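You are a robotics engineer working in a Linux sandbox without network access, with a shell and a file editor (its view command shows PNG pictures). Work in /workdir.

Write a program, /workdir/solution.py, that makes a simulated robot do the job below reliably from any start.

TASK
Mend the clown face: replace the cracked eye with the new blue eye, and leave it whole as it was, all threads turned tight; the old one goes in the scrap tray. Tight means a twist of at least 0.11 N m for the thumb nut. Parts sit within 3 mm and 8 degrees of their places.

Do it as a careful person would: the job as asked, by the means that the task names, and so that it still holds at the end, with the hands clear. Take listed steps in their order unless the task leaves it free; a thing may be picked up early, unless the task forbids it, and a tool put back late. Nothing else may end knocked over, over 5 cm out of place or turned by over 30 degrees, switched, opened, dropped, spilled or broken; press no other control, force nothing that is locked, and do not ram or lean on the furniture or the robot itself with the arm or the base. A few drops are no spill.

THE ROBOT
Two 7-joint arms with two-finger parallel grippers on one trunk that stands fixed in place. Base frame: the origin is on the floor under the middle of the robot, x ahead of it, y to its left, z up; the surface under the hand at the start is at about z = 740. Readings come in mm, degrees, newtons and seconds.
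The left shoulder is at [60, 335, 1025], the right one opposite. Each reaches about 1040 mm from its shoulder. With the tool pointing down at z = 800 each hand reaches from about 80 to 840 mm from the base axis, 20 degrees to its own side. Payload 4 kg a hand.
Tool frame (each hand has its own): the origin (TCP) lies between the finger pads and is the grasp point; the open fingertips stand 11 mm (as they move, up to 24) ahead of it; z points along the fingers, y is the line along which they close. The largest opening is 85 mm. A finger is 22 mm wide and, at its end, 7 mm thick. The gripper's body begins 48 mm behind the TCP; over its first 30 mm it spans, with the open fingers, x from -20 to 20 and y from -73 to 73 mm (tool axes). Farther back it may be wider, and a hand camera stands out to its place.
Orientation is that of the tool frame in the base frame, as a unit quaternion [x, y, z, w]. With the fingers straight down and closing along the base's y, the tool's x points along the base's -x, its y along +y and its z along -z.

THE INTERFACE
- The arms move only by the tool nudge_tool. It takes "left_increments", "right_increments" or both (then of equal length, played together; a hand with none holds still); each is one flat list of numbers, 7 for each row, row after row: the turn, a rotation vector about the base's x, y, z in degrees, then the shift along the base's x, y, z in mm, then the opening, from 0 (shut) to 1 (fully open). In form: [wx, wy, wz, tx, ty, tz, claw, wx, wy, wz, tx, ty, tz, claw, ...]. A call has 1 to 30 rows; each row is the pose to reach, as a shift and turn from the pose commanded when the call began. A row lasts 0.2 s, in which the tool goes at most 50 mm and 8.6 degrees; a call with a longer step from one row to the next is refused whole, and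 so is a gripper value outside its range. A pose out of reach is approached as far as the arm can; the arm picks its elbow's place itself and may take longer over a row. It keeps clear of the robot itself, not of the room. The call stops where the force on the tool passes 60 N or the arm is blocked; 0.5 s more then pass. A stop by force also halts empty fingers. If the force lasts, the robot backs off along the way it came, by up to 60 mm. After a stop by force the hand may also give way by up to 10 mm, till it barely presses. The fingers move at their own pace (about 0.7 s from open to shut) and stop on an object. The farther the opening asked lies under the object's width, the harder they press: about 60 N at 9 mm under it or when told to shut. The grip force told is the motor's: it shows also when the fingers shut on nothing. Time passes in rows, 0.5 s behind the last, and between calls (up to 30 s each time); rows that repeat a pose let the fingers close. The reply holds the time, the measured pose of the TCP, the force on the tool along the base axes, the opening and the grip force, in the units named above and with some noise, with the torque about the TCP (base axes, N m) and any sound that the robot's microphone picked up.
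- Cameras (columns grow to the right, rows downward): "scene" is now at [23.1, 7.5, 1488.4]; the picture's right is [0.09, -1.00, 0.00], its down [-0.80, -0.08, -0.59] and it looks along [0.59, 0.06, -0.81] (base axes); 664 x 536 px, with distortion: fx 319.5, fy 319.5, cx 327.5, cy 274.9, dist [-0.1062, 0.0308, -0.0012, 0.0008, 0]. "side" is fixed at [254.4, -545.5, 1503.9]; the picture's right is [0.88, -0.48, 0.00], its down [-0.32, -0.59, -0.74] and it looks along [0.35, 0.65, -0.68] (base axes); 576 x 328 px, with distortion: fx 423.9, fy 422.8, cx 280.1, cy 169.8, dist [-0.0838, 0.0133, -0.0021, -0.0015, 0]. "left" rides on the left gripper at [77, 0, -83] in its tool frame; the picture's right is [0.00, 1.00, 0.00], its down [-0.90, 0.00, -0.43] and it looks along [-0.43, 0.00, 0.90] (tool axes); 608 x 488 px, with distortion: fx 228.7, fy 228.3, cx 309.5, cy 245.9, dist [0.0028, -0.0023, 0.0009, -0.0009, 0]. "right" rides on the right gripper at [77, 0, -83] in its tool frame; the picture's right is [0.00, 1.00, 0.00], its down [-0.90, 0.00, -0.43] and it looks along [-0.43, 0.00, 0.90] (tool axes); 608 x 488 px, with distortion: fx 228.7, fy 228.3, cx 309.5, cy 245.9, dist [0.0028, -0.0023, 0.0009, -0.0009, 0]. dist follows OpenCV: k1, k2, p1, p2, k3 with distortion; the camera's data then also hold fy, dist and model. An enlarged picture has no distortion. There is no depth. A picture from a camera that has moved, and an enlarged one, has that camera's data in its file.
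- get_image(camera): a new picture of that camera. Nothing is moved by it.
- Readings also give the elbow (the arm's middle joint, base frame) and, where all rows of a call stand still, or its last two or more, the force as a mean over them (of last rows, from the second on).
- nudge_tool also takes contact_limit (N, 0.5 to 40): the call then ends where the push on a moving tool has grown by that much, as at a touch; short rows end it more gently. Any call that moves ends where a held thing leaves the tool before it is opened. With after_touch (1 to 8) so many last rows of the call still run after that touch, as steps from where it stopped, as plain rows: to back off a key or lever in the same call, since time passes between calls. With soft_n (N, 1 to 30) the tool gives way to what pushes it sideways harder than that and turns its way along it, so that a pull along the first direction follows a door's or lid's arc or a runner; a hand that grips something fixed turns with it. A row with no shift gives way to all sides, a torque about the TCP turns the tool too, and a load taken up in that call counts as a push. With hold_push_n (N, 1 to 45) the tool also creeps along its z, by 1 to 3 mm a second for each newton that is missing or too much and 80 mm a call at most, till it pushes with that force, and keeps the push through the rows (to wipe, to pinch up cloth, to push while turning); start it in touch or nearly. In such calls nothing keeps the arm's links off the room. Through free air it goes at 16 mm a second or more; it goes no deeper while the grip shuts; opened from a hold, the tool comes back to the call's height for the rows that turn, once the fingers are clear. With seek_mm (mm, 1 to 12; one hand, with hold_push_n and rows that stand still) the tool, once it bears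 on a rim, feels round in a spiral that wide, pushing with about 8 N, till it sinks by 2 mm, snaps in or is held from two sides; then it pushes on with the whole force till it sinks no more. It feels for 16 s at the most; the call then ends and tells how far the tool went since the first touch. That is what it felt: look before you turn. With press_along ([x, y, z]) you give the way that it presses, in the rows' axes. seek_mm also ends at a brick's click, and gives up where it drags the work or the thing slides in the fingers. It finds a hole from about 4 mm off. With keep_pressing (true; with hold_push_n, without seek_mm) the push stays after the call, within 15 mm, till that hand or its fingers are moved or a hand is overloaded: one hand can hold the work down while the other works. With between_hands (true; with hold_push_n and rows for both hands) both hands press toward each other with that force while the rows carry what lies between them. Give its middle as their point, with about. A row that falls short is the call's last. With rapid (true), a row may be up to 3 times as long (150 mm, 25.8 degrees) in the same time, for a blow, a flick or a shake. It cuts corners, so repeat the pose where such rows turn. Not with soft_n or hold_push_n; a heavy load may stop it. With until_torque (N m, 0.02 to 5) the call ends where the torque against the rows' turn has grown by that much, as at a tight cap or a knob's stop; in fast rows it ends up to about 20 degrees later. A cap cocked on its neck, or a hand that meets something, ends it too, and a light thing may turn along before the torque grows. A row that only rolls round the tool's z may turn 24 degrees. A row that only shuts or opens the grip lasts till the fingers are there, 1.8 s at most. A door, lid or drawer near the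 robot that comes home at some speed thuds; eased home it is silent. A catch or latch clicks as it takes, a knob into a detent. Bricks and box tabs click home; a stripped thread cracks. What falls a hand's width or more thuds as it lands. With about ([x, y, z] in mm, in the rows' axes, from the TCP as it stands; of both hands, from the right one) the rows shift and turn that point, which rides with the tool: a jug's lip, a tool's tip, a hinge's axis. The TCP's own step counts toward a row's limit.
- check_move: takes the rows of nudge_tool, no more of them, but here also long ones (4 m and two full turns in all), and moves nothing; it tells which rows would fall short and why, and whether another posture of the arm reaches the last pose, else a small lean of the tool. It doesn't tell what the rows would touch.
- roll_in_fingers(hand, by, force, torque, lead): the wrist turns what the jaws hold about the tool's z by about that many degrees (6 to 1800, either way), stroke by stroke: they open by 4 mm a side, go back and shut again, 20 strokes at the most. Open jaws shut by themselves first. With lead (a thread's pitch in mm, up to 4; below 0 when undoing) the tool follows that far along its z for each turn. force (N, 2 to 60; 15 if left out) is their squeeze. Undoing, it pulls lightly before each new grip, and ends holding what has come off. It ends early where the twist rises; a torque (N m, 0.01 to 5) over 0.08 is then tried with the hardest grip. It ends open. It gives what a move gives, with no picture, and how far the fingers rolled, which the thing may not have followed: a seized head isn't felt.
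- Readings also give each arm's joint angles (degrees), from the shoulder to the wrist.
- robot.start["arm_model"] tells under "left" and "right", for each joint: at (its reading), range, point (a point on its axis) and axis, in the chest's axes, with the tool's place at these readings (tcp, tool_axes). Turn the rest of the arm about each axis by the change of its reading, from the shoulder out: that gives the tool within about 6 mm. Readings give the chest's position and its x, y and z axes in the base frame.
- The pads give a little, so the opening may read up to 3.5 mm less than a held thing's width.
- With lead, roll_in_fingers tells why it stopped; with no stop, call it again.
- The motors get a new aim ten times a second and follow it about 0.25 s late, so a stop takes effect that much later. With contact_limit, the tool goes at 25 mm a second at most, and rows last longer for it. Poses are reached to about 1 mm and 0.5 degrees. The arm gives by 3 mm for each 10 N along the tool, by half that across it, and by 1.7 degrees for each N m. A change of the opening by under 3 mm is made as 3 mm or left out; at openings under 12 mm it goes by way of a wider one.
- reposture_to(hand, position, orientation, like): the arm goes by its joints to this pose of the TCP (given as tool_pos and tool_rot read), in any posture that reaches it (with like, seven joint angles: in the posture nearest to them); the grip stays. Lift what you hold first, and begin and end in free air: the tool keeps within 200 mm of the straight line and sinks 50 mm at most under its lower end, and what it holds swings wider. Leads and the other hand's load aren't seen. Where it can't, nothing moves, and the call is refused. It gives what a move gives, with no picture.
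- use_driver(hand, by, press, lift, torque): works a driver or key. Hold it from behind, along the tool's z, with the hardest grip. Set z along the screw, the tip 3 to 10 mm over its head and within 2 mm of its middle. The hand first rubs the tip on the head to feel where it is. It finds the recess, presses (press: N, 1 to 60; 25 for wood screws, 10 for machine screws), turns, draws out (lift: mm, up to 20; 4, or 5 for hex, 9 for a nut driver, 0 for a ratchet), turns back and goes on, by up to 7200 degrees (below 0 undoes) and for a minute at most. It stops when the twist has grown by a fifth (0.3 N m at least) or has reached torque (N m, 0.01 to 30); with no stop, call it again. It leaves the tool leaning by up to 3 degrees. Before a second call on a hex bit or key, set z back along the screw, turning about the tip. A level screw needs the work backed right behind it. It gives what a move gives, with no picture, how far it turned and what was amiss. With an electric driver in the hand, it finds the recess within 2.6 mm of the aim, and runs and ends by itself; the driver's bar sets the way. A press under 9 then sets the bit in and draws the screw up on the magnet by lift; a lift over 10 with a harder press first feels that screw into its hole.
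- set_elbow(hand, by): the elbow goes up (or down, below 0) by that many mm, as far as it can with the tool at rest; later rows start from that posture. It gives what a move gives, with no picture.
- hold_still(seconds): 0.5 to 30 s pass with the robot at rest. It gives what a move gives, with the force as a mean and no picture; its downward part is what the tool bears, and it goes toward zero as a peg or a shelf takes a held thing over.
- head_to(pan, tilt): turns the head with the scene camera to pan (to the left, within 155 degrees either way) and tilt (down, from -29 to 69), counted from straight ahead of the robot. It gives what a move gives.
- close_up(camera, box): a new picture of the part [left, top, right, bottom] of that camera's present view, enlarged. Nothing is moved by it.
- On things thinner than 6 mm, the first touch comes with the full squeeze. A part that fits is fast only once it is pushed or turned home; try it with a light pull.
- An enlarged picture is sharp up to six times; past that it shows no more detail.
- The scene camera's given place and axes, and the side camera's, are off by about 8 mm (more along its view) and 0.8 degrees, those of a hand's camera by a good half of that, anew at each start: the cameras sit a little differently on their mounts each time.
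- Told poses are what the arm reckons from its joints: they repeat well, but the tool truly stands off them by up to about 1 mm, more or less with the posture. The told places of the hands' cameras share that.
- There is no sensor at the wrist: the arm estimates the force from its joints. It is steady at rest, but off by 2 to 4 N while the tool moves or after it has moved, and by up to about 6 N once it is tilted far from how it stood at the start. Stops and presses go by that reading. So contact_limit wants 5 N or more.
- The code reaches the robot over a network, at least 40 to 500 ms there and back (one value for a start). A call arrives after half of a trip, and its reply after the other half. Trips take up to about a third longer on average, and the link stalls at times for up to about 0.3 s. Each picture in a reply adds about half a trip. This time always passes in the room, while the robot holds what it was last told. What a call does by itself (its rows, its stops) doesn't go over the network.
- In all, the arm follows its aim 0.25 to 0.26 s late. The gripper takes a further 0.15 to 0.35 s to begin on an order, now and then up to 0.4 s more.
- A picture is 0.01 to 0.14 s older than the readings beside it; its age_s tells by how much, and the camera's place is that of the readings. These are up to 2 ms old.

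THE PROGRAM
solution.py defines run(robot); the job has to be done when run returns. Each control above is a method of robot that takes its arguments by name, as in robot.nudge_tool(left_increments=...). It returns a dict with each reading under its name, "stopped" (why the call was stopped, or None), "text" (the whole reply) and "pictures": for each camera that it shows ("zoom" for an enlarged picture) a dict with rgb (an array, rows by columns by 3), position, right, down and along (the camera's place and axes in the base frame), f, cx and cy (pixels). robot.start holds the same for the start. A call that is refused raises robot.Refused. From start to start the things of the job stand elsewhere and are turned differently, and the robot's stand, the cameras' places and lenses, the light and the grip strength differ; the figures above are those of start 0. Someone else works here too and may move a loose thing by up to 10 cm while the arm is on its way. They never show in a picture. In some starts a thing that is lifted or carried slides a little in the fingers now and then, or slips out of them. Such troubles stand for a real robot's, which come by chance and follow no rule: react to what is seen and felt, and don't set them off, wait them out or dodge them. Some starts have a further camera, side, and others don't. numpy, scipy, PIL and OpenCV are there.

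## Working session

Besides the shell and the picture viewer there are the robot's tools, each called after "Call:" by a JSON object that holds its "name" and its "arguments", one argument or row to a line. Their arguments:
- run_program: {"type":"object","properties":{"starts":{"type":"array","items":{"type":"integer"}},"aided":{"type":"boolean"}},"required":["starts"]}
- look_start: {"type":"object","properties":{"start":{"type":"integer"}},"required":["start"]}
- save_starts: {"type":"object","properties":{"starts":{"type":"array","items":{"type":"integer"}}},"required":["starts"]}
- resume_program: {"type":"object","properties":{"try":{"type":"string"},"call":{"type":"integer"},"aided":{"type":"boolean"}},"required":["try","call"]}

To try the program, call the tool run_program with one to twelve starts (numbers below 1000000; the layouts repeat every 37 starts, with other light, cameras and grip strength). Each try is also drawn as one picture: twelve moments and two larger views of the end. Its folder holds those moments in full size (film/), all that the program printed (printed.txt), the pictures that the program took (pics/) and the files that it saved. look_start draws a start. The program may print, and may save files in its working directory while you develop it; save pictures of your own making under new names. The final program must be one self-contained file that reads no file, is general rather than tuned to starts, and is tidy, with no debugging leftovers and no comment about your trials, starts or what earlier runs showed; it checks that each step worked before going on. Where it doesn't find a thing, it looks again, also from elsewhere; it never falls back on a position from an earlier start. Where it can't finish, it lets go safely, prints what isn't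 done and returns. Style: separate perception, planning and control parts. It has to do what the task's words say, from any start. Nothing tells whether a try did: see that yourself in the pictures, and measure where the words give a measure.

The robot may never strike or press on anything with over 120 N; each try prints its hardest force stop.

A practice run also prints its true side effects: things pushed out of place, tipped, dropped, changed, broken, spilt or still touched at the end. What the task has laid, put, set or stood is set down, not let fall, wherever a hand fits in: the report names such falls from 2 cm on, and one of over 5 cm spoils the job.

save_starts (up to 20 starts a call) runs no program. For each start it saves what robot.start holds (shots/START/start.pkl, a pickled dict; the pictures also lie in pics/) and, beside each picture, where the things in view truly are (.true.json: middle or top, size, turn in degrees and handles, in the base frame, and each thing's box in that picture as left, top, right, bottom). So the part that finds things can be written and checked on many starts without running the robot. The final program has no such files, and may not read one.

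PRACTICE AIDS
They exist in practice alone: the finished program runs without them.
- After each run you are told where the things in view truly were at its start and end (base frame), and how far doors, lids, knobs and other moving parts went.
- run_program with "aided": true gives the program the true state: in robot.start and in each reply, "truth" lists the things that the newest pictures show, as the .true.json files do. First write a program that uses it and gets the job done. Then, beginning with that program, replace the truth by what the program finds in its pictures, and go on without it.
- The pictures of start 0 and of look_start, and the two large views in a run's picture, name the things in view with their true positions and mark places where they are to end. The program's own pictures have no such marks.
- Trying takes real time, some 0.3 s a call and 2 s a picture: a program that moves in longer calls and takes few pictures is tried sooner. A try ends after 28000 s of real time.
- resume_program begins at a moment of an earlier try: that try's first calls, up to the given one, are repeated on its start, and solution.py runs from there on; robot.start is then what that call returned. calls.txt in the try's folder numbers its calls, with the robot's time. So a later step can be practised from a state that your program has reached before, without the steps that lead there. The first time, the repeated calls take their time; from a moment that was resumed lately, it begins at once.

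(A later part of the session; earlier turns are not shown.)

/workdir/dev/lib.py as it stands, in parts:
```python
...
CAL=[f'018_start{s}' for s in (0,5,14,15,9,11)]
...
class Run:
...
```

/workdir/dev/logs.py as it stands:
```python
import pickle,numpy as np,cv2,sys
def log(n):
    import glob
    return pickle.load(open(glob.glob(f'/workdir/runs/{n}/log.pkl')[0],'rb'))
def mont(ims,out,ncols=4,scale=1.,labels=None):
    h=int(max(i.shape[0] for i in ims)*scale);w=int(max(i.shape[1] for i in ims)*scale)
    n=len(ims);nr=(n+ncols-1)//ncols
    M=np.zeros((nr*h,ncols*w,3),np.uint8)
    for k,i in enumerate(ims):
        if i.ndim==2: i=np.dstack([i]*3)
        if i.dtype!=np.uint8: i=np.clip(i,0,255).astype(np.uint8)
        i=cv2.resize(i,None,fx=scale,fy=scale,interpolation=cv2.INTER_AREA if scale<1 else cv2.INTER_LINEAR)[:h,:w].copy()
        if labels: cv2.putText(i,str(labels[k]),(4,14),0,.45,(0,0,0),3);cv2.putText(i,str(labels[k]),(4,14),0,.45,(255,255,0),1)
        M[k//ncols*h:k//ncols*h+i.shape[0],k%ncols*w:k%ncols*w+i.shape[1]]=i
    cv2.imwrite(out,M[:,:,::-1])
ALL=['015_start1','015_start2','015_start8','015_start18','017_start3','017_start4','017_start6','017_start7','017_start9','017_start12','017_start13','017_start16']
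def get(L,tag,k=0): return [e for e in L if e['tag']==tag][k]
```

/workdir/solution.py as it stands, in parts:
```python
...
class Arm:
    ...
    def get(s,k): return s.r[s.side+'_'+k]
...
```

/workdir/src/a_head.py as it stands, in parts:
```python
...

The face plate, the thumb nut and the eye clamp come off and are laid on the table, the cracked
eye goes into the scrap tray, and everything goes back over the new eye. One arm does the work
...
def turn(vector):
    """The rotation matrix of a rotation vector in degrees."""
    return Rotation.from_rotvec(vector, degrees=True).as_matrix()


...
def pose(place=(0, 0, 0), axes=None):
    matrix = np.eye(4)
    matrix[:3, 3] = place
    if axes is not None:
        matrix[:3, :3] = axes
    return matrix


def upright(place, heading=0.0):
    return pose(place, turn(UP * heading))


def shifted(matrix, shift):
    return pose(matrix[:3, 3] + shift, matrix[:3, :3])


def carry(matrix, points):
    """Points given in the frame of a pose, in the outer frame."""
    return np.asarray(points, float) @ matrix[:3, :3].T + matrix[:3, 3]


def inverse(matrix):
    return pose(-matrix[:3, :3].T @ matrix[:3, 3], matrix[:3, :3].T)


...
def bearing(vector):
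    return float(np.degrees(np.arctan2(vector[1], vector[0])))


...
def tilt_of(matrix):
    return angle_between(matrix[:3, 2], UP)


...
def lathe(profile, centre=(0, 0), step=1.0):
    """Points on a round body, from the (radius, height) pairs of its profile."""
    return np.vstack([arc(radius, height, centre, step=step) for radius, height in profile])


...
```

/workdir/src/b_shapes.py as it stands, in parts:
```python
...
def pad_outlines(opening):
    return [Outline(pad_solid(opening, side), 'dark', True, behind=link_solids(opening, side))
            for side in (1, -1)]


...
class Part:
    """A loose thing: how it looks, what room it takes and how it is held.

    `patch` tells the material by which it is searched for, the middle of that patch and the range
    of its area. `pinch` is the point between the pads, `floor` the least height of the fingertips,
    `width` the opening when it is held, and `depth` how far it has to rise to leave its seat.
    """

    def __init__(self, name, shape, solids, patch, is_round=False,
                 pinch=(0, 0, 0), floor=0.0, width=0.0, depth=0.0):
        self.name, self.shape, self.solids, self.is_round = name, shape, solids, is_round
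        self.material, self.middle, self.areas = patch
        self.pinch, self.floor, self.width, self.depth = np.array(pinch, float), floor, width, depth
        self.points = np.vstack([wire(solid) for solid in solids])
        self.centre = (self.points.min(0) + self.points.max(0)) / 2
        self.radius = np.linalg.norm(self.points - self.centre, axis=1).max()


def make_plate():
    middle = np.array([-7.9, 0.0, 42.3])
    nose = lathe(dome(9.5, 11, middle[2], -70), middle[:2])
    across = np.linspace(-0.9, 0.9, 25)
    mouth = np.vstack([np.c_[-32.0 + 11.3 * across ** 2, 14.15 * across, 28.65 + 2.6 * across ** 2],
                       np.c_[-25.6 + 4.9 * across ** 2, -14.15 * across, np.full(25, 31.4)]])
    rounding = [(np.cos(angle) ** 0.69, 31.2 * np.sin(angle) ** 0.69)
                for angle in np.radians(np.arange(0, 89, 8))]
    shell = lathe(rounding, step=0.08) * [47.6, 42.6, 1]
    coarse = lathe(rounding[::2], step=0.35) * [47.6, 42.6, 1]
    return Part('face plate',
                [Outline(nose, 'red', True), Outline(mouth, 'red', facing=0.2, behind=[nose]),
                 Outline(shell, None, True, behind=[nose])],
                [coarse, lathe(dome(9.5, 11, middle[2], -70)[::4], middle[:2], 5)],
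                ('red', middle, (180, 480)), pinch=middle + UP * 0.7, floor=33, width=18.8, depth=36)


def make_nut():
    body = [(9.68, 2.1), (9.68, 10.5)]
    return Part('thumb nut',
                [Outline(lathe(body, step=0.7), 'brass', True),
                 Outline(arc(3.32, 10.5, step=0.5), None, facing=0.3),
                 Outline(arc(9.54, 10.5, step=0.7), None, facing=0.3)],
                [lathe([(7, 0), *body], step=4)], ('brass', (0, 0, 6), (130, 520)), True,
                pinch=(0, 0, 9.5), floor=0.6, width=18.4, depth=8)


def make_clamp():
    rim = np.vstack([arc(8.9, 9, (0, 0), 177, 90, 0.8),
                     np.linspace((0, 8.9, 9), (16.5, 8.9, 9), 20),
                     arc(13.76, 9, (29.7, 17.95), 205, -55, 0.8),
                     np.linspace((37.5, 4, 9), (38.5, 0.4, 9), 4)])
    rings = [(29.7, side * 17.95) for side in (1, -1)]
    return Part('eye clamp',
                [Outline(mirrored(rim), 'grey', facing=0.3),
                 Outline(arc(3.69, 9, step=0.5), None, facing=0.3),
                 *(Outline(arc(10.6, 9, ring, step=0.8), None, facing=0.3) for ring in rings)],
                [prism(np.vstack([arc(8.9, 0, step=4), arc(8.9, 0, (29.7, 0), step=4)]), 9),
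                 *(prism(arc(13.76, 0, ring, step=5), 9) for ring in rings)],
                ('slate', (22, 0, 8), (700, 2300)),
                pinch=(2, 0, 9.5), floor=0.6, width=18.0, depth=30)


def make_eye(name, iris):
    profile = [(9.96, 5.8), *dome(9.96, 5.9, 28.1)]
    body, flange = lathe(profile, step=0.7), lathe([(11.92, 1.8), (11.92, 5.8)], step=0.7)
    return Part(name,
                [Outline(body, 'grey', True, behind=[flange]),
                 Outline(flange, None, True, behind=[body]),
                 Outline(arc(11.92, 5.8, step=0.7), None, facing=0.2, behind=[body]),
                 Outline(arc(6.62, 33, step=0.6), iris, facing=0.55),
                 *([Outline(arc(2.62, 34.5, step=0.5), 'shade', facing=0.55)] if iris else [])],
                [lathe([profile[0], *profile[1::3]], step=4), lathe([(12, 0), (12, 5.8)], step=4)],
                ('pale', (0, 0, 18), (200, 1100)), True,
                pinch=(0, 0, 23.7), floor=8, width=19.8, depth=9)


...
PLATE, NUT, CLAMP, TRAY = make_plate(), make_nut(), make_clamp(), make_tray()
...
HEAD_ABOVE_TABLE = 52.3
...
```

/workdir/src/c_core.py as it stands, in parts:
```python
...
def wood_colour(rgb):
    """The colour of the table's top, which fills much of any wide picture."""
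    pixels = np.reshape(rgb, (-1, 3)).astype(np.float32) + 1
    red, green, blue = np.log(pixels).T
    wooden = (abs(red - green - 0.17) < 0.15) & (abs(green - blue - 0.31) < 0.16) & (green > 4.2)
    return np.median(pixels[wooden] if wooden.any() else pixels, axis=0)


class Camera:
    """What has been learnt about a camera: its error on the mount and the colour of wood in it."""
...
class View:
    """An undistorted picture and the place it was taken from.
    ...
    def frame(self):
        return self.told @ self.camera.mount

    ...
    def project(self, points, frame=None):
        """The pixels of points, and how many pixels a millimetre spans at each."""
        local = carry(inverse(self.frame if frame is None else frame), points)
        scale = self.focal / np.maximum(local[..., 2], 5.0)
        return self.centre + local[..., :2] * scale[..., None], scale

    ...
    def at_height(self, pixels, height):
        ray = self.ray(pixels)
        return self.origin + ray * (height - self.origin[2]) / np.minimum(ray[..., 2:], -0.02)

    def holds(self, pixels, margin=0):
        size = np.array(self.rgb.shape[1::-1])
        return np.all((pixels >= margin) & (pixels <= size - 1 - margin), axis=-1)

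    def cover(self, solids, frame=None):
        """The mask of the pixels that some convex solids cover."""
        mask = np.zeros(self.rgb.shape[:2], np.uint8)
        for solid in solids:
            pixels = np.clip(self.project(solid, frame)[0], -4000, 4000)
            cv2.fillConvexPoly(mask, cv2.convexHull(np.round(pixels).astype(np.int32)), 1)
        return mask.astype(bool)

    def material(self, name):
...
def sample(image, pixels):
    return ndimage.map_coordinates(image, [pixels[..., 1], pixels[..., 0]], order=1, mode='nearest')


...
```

```bash
cd /workdir
cat > src/d_find.py <<'E'
# ======================================================================================
# Perception: finding the parts, on the table and in the hand
# ======================================================================================

FOUND = 0.62
TABLE_ABOUT = 740.0


def disc(radius):
    return cv2.getStructuringElement(cv2.MORPH_ELLIPSE, (2 * radius + 1,) * 2)


Patch = namedtuple('Patch', 'view pixel place')


def patches(view, part, level, known=()):
    """The patches of a part's material and size in a view, were the part to stand at that level."""
    mask = (view.material(part.material) > 0.5) & ~view.cover([*view.blinds, *known])
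    mask = cv2.morphologyEx(ndimage.binary_fill_holes(mask).view(np.uint8), cv2.MORPH_OPEN, disc(1))
    _, _, boxes, pixels = cv2.connectedComponentsWithStats(mask)
    places = view.at_height(pixels, level + part.middle[2])
    areas = boxes[:, 4] * (view.ray(pixels) @ view.frame[:3, 2]) / view.project(places)[1] ** 2
    return [Patch(view, pixel, place) for pixel, place, area
            in list(zip(pixels, places, areas))[1:] if part.areas[0] < area < part.areas[1]]


def share_of(view, material, points):
    """How much of what a view shows at some points is of a material."""
    pixels = view.project(points)[0]
    seen = view.holds(pixels) & (sample(view.cover(view.blinds).view(np.uint8), pixels) == 0)
    return float(np.sum(sample(view.material(material), pixels)[seen]) / max(seen.sum(), 1))


def noses(view):
    """Red patches that may be the clown's nose, first those with most of the table round them."""
    def wood_around(patch):
        rings = [arc(radius, TABLE_ABOUT, patch.place, 90, 270, 6) for radius in (90, 120, 150)]
        return share_of(view, 'wood', np.vstack(rings))

    found = patches(view, PLATE, TABLE_ABOUT + HEAD_ABOVE_TABLE)
    return sorted((patch for patch in found if wood_around(patch) > 0.35),
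                  key=wood_around, reverse=True)


def crossing(patches):
    """The point nearest to the lines of sight of some patches, and how far it is off them."""
    rays = [patch.view.ray(patch.pixel) for patch in patches]
    across = np.array([np.eye(3) - np.outer(ray, ray) for ray in rays])
    origins = np.array([patch.view.origin for patch in patches])
    point = np.linalg.lstsq(np.vstack(across), np.einsum('nij,nj->ni', across, origins).ravel(),
                            rcond=None)[0]
    return point, np.linalg.norm(np.einsum('nij,nj->ni', across, point - origins), axis=1).max()


def middles(part, views, level, known=()):
    """Points where two views agree on a patch of a part's material."""
    first, second = (patches(view, part, level, known) for view in views)
    crossings = [crossing((one, other)) for one in first for other in second]
    return [point for point, miss in crossings if miss < 2 + 0.15 * part.radius]


def attitudes(part):
    """The ways in which a part comes to rest, as poses on a table at height 0."""
    poses = [upright((0, 0, 0), heading) for heading in range(0, 1 if part.is_round else 360, 24)]
    if part.lying is not None:
        poses += [upright((0, 0, 0), heading) @ part.lying for heading in range(0, 360, 30)]
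    return poses


def refine(part, guess, views, others=(), reach=4.0):
    """The fit of a part that keeps its height and its tilt."""
    spin = 0 if part.is_round and tilt_of(guess) < 5 else 3 * reach
    return fit(part.shape, guess, views, (reach, reach, 0, 0, 0, spin), reach, others=others)


def recognise(part, middle, views, table, others=()):
    """The best fit of a part round a point: at rest on the table, or else lying on something."""
    fits = []
    for attitude in attitudes(part):
        offset = middle - carry(attitude, part.middle)
        if abs(offset[2] - table) < 14:
            guess = shifted(attitude, [*offset[:2], table])
            fits.append(refine(part, guess, views, others, 5.0 + 0.1 * part.radius))
        else:
            fits.append(fit(part.shape, shifted(attitude, offset), views, (5, 5, 5, 10, 10, 15), 6.0,
                            others=others))
    best = max(fits, key=lambda found: found.score)
    free = fit(part.shape, best.place, views, (3, 3, 3, 10, 10, 10), others=others)
    return free if free.score > best.score + 0.12 else best


def recognise_face(middle, views):
    """The best fit of the nose and the mouth round a point, for a face that looks straight up."""
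    guesses = [upright(middle, heading) @ pose(-PLATE.middle) for heading in range(0, 360, 20)]
    centred = fit(PLATE.shape[:1], guesses[0], views, (6, 6, 6, 0, 0, 0), 6.0).place
    fits = [fit(PLATE.shape[:2], shifted(guess, (centred - guesses[0])[:3, 3]), views,
                (2, 2, 2, 0, 0, 12), pivot=PLATE.middle) for guess in guesses]
    return max(fits, key=lambda found: found.score)


def mount_by_fingers(view):
    """Where the hand's camera sits on its mount, from where it sees the finger pads."""
    return fit(pad_outlines(view.opening), view.tool, [view], (0,) * 6, 12.0,
               mount_slack=(5, 5, 8, 0.01, 0.01, 0.5))


def mount_by_face(head, views, finger_view, reach):
    """The head's pose and the camera's mount together, from views of the face from many sides."""
    return fit(PLATE.shape[:2], head, views, (5, 5, 5, 0, 0, 5), reach, pivot=PLATE.middle,
               mount_slack=(4, 4, 6, 1, 1, 1),
               anchors=[(finger_view, pad_outlines(finger_view.opening), finger_view.tool)])


def blueness(view, place):
    """How blue the iris of an eye at that place looks."""
    return share_of(view, 'blue', carry(place, lathe([(3.8, 34), (5.2, 33.6)])))


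Hold = namedtuple('Hold', 'part place score')


def take_hold(part, place, view, others):
    """How a part lies in the fingers that have just shut on it where it rests."""
    axes = view.tool[:3, :3]
    level = turn(UP * bearing(axes[:, 1]))
    slack = (1.5, 0.6, 0, 0, 0, 0 if part.is_round and tilt_of(place) < 5 else 2)
    found = fit(part.shape, place, [view], slack, 2.5, level, part.pinch, others)
    place = found.place if found.score > 0.45 else place
    return Hold(part, inverse(view.tool) @ place, found.score)


def check_hold(hold, view):
    """How a carried part lies in the fingers now: it may have slid or swung. None if not seen."""
    part, place, axes = hold.part, view.tool @ hold.place, view.tool[:3, :3]
    same = fit(part.shape, place, [view], (0,) * 6, 0.8)
    if same.score > max(0.55, hold.score - 0.12):
        return hold
    pinch, fits = carry(place, part.pinch), []
    for swing in (0, 9, -9, 18, -18, 30, -30):
        guess = pose(pinch, turn(axes[:, 1] * swing)) @ shifted(place, -pinch)
        fits.append(fit(part.shape, guess, [view], (2, 0.5, 2, 0, 7, 0), 4.0, axes, part.pinch))
    best = max(fits, key=lambda found: found.score)
    if best.score > max(0.5, same.score + 0.12):
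        return Hold(part, inverse(view.tool) @ best.place, best.score)
    return hold if same.score > 0.42 else None


E
python3 - <<'E'
import re
p='/workdir/src/b_shapes.py'
s=open(p).read()
s=s.replace('''    of its area. `pinch` is the point between the pads, `floor` the least height of the fingertips,
    `width` the opening when it is held, and `depth` how far it has to rise to leave its seat.
    """

    def __init__(self, name, shape, solids, patch, is_round=False,
                 pinch=(0, 0, 0), floor=0.0, width=0.0, depth=0.0):
        self.name, self.shape, self.solids, self.is_round = name, shape, solids, is_round
''','''    of its area. `pinch` is the point between the pads, `floor` the least height of the fingertips,
    `width` the opening when it is held, and `depth` how far it has to rise to leave its seat.
    A round part may also lie on its side, in the pose `lying`.
    """

    def __init__(self, name, shape, solids, patch, lying=None,
                 pinch=(0, 0, 0), floor=0.0, width=0.0, depth=0.0):
        self.name, self.shape, self.solids = name, shape, solids
        self.lying, self.is_round = lying, lying is not None
''')
s=s.replace('''('brass', (0, 0, 6), (130, 520)), True,
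                pinch=(0, 0, 9.5), floor=0.6, width=18.4, depth=8)''','''('brass', (0, 0, 6), (130, 520)),
                pose((0, 0, 9.7), turn((0, 90, 0))), pinch=(0, 0, 9.5), floor=1.4, width=18.4, depth=8)''')
s=s.replace("pinch=(2, 0, 9.5), floor=0.6,","pinch=(2, 0, 9.5), floor=1.2,")
s=s.replace('''('pale', (0, 0, 18), (200, 1100)), True,''','''('pale', (0, 0, 18), (200, 1100)), pose((0, 0, 12.4), turn((0, 95, 0))),''')
open(p,'w').write(s)
E
cat > /tmp/a.py <<'E'
exec(open('/workdir/dev/lib.py').read())
import time
for n in CAL:
    L=log(n); e=get(L,'scene'); cam=Camera(); cam.wood=wood_colour(e['pic']['rgb']); v=View(e['pic'],cam)
    ns=noses(v); r=Run(n)
    print(n,r.nose,[p.place.round() for p in ns],len(patches(v,PLATE,792)))
    cam=Camera(); es=[e for e in L if e['tag']=='survey']; cam.wood=wood_colour(es[0]['pic']['rgb'])
    vs=[View(e['pic'],cam,e['p'],e['o']) for e in es]
    t=time.time(); f=mount_by_fingers(vs[0]); cam.mount=f.mount
    ms=middles(PLATE,vs,792)
    print('   fingers',round(f.score,2),f.mount[:3,3],r.cam.mount[:3,3],[m.round(1) for m in ms])
    m=min(ms,key=lambda m:np.linalg.norm(m-ns[0].place)); f=recognise_face(m,vs); print('   face',f.score,f.place[:3,3]-r.head[:3,3],bearing(f.place[:,0]),time.time()-t)
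E
python3 /tmp/a.py
```

```text
Traceback (most recent call last):
  File "/tmp/a.py", line 5, in <module>
    ns=noses(v); r=Run(n)
                   ~~~^^^
  File "<string>", line 25, in __init__
KeyError: '018_start0'
```

```bash
cd /workdir && cat > /tmp/a.py <<'E'
exec(open('/workdir/dev/lib.py').read())
import time
for n in CAL:
    L=log(n); e=get(L,'scene'); cam=Camera(); cam.wood=wood_colour(e['pic']['rgb']); v=View(e['pic'],cam)
    ns=noses(v); H=np.array([t for x in L for t in x['truth'] if t['name']=='face plate'][0]['centre'])+[-.5,0,-25.7]
    print(n,H,[p.place.round() for p in ns],len(patches(v,PLATE,792)))
    cam=Camera(); es=[e for e in L if e['tag']=='survey']; cam.wood=wood_colour(es[0]['pic']['rgb'])
    vs=[View(e['pic'],cam,e['p'],e['o']) for e in es]
    t=time.time(); f=mount_by_fingers(vs[0]); cam.mount=f.mount
    ms=middles(PLATE,vs,792)
    print('   fingers',round(f.score,2),f.mount[:3,3],[m.round(1) for m in ms])
    m=min(ms,key=lambda m:np.linalg.norm(m-ns[0].place)); f=recognise_face(m,vs); print('   face',f.score,f.place[:3,3]-H,bearing(f.place[:,0]),time.time()-t)
E
python3 /tmp/a.py
```

```text
018_start0 [604.5 -65.  792.3] [array([586., -81., 835.])] 9
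   fingers 0.0 [0. 0. 0.] [array([879.1, 554.5, 427.1])]
   face 0.137546468401487 [ 277.53  623.55 -402.78] 119.08822121520333 0.4086120128631592
018_start5 [604.5 -65.  792.3] [array([585., -73., 835.])] 6
   fingers 0.0 [0. 0. 0.] [array([591.3, -71.6, 840.3])]
   face 0.7729468599033816 [-20.6   -3.7    5.29] 157.22395829296255 0.3816518783569336
018_start14 [604.5  85.  792.3] [array([600.,  81., 835.])] 2
   fingers 0.0 [0. 0. 0.] [array([894.4, 718. , 403.7])]
   face 0.11794871794871795 [ 288.95  628.69 -424.53] -140.2803164460568 0.3814280033111572
018_start15 [604.5  35.  792.3] [array([592.,  43., 835.])] 2
   fingers 0.0 [0. 0. 0.] [array([597.4,  41.6, 832.5])]
   face 0.7902439024390244 [-14.42   7.03  -3.45] 174.94148284396604 0.37728166580200195
018_start9 [604.5 -15.  792.3] [array([610., -12., 835.])] 6
   fingers 0.0 [0. 0. 0.] [array([598.2, -11.6, 834.3])]
   face 0.8536585365853658 [-13.71   3.48  -1.6 ] -177.19580274801817 0.39080810546875
018_start11 [654.5  35.  792.3] [array([647.,  31., 835.])] 7
   fingers 0.0 [0. 0. 0.] [array([695.2, 458.9, 639.1])]
   face 0.2642857142857143 [  30.69  436.66 -195.13] 85.4899747429534 0.4012422561645508
```

```bash
cd /workdir && python3 - <<'E'
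p='/workdir/src/d_find.py'
s=open(p).read()
s=s.replace('''    return fit(pad_outlines(view.opening), view.tool, [view], (0,) * 6, 12.0,
               mount_slack=(5, 5, 8, 0.01, 0.01, 0.5))
''','''    pads = pad_outlines(view.opening)
    return fit(pads, view.tool, [], (0,) * 6, 12.0, mount_slack=(5, 5, 8, 0, 0, 0.5),
               anchors=[(view, pads, view.tool)])
''')
open(p,'w').write(s)
E
python3 /tmp/a.py
```

```text
018_start0 [604.5 -65.  792.3] [array([586., -81., 835.])] 9
   fingers 0.96 [ 0.62 -0.6   2.83] [array([655.7, 354.3, 643.4]), array([874.9, 553. , 425.6])]
   face 0.2079207920792079 [  34.24  412.41 -187.97] -119.4175156838306 0.39687323570251465
018_start5 [604.5 -65.  792.3] [array([585., -73., 835.])] 6
   fingers 0.96 [3.4  4.28 4.61] [array([904.1, 584. , 388.7]), array([597.1, -68.9, 838. ])]
   face 0.6844660194174758 [-14.65  -3.34   2.05] 171.44228206869798 0.39615654945373535
018_start14 [604.5  85.  792.3] [array([600.,  81., 835.])] 2
   fingers 0.95 [-0.31 -2.79 -9.27] []Traceback (most recent call last):
  File "/tmp/a.py", line 12, in <module>
    m=min(ms,key=lambda m:np.linalg.norm(m-ns[0].place)); f=recognise_face(m,vs); print('   face',f.score,f.place[:3,3]-H,bearing(f.place[:,0]),time.time()-t)
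ValueError: min() iterable argument is empty
```

```bash
cd /workdir && cat > /tmp/b.py <<'E'
exec(open('/workdir/dev/lib.py').read())
ims=[]
for n in CAL:
    L=log(n); H=np.array([t for x in L for t in x['truth'] if t['name']=='face plate'][0]['centre'])+[-.5,0,-25.7]
    cam=Camera(); es=[e for e in L if e['tag']=='survey']; cam.wood=wood_colour(es[0]['pic']['rgb'])
    vs=[View(e['pic'],cam,e['p'],e['o']) for e in es]
    cam.mount=mount_by_fingers(vs[0]).mount
    for v in vs:
        c=v.project(H+[-8,0,42])[0].astype(int); sl=np.s_[c[1]-40:c[1]+40,c[0]-40:c[0]+40]
        ims+=[v.rgb[sl],v.material('red')[sl]*255]
        print(n,v.tool[:3,3],[p.place.round() for p in patches(v,PLATE,792) if np.linalg.norm(p.place-H)<100])
mont(ims,'m0.png',8,2.5)
E
python3 /tmp/b.py
```

```text
018_start0 [ 266.6  -65.1 1034.4] []
018_start0 [ 507.1  -65.1 1004.6] [array([597., -66., 834.])]
018_start5 [ 267.4  -65.7 1035.6] [array([602., -70., 834.])]
018_start5 [ 507.7  -65.3 1005. ] [array([599., -68., 834.])]
018_start14 [ 266.9   84.3 1035. ] []
018_start14 [ 507.3   84.7 1004.4] [array([599.,  85., 834.])]
018_start15 [ 267.2   35.4 1035.9] [array([596.,  35., 834.])]
018_start15 [ 507.4   35.  1004.9] [array([595.,  36., 834.])]
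018_start9 [ 267.3  -15.7 1034.7] []
018_start9 [ 507.   -15.2 1004.2] [array([596., -14., 834.])]
018_start11 [ 318.1   34.8 1036.1] []
018_start11 [ 557.2   34.6 1004.8] [array([646.,  35., 834.])]
```

View /workdir/m0.png

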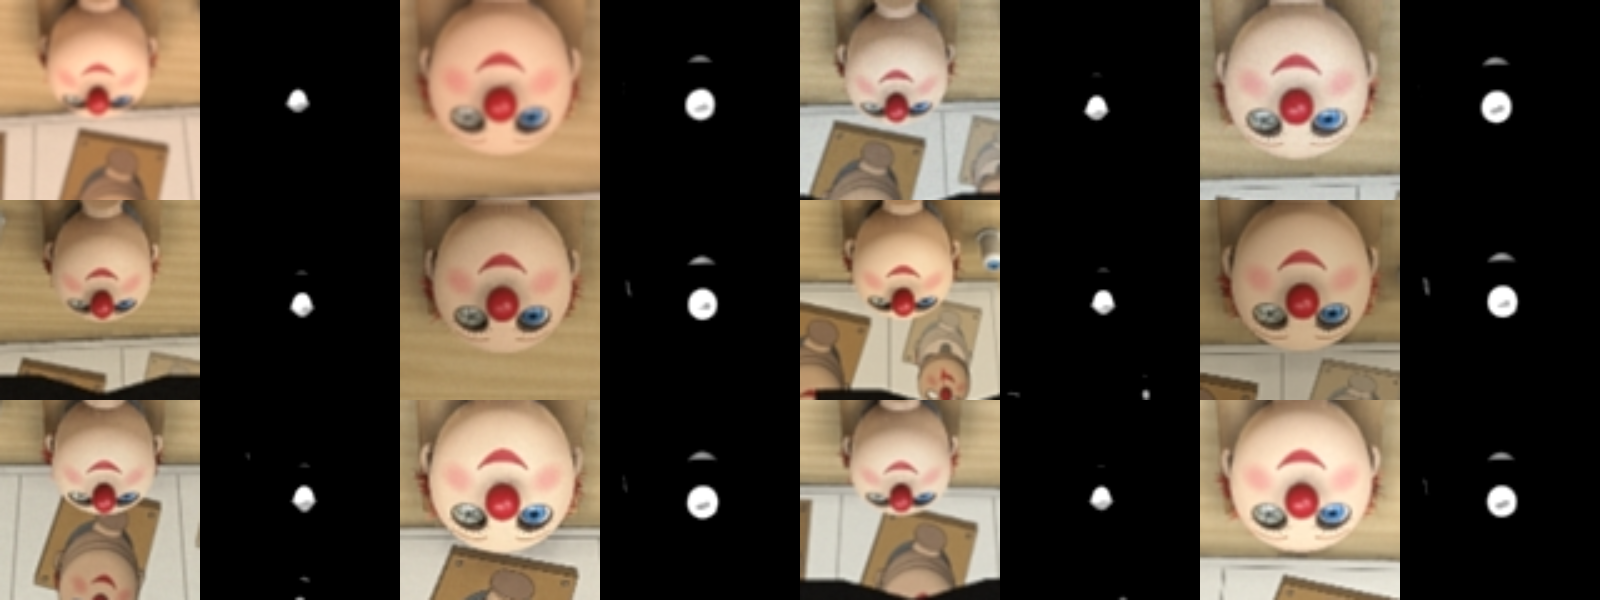

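```bash
cd /workdir && sed -i "s/('red', middle, (180, 480))/('red', middle, (130, 520))/" src/b_shapes.py && cat > /tmp/a.py <<'E'
exec(open('/workdir/dev/lib.py').read())
import time
for n in ALL:
    L=log(n); r=Run(n); H=r.head[:3,3]
    cam=Camera(); e=get(L,'survey'); cam.wood=wood_colour(e['pic']['rgb'])
    f=mount_by_fingers(View(e['pic'],cam,e['p'],e['o'])); cam.mount=f.mount
    vs=[View(e['pic'],cam,e['p'],e['o']) for e in (get(L,'calib',0),get(L,'calib',6))]
    t=time.time()
    ms=middles(PLATE,vs,792)
    m=min(ms,key=lambda m:np.linalg.norm(m-r.nose)); f2=recognise_face(m,vs); print(n,round(f.score,2),len(ms),m-r.nose,'face',round(f2.score,2),f2.place[:3,3]-H,round(bearing(f2.place[:,0]),1),round(time.time()-t,1))
E
python3 /tmp/a.py
```

```text
015_start1 0.99 2 [-0.74 -0.14  3.05] face 0.74 [-0.68 -0.21  2.84] 0.3 0.5
015_start2 0.98 2 [ 0.23 -0.32 -0.88] face 1.0 [ 0.09 -0.29 -1.27] -0.0 0.5
015_start8 0.93 2 [0.27 0.44 1.19] face 1.0 [0.37 0.37 0.65] -0.1 0.5
015_start18 0.97 2 [ 0.33 -0.46  1.29] face 1.0 [ 0.36 -0.49  0.61] -0.1 0.5
017_start3 1.0 2 [0.24 0.31 1.19] face 0.99 [0.32 0.31 0.43] 0.4 0.5
017_start4 0.89 2 [0.16 0.07 1.31] face 1.0 [0.27 0.18 0.67] 0.5 0.5
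017_start6 0.94 2 [ 0.1  -0.08 -2.58] face 0.79 [-0.16 -0.28 -2.62] -0.6 0.5
017_start7 0.91 2 [-0.61  0.68  1.23] face 0.59 [-1.15  0.16  1.28] 0.7 0.5
017_start9 0.95 2 [-0.5   1.06 -0.33] face 0.59 [-1.1   1.23 -1.24] -1.5 0.5
017_start12 0.87 2 [-0.29  0.31  1.55] face 0.95 [-0.32  0.32  1.49] 0.6 0.5
017_start13 0.99 2 [-0.2   0.35 -2.36] face 1.0 [-0.5   0.25 -2.48] -0.7 0.5
017_start16 0.93 2 [0.14 0.7  2.57] face 0.78 [0.3  0.42 1.73] -0.9 0.5
```

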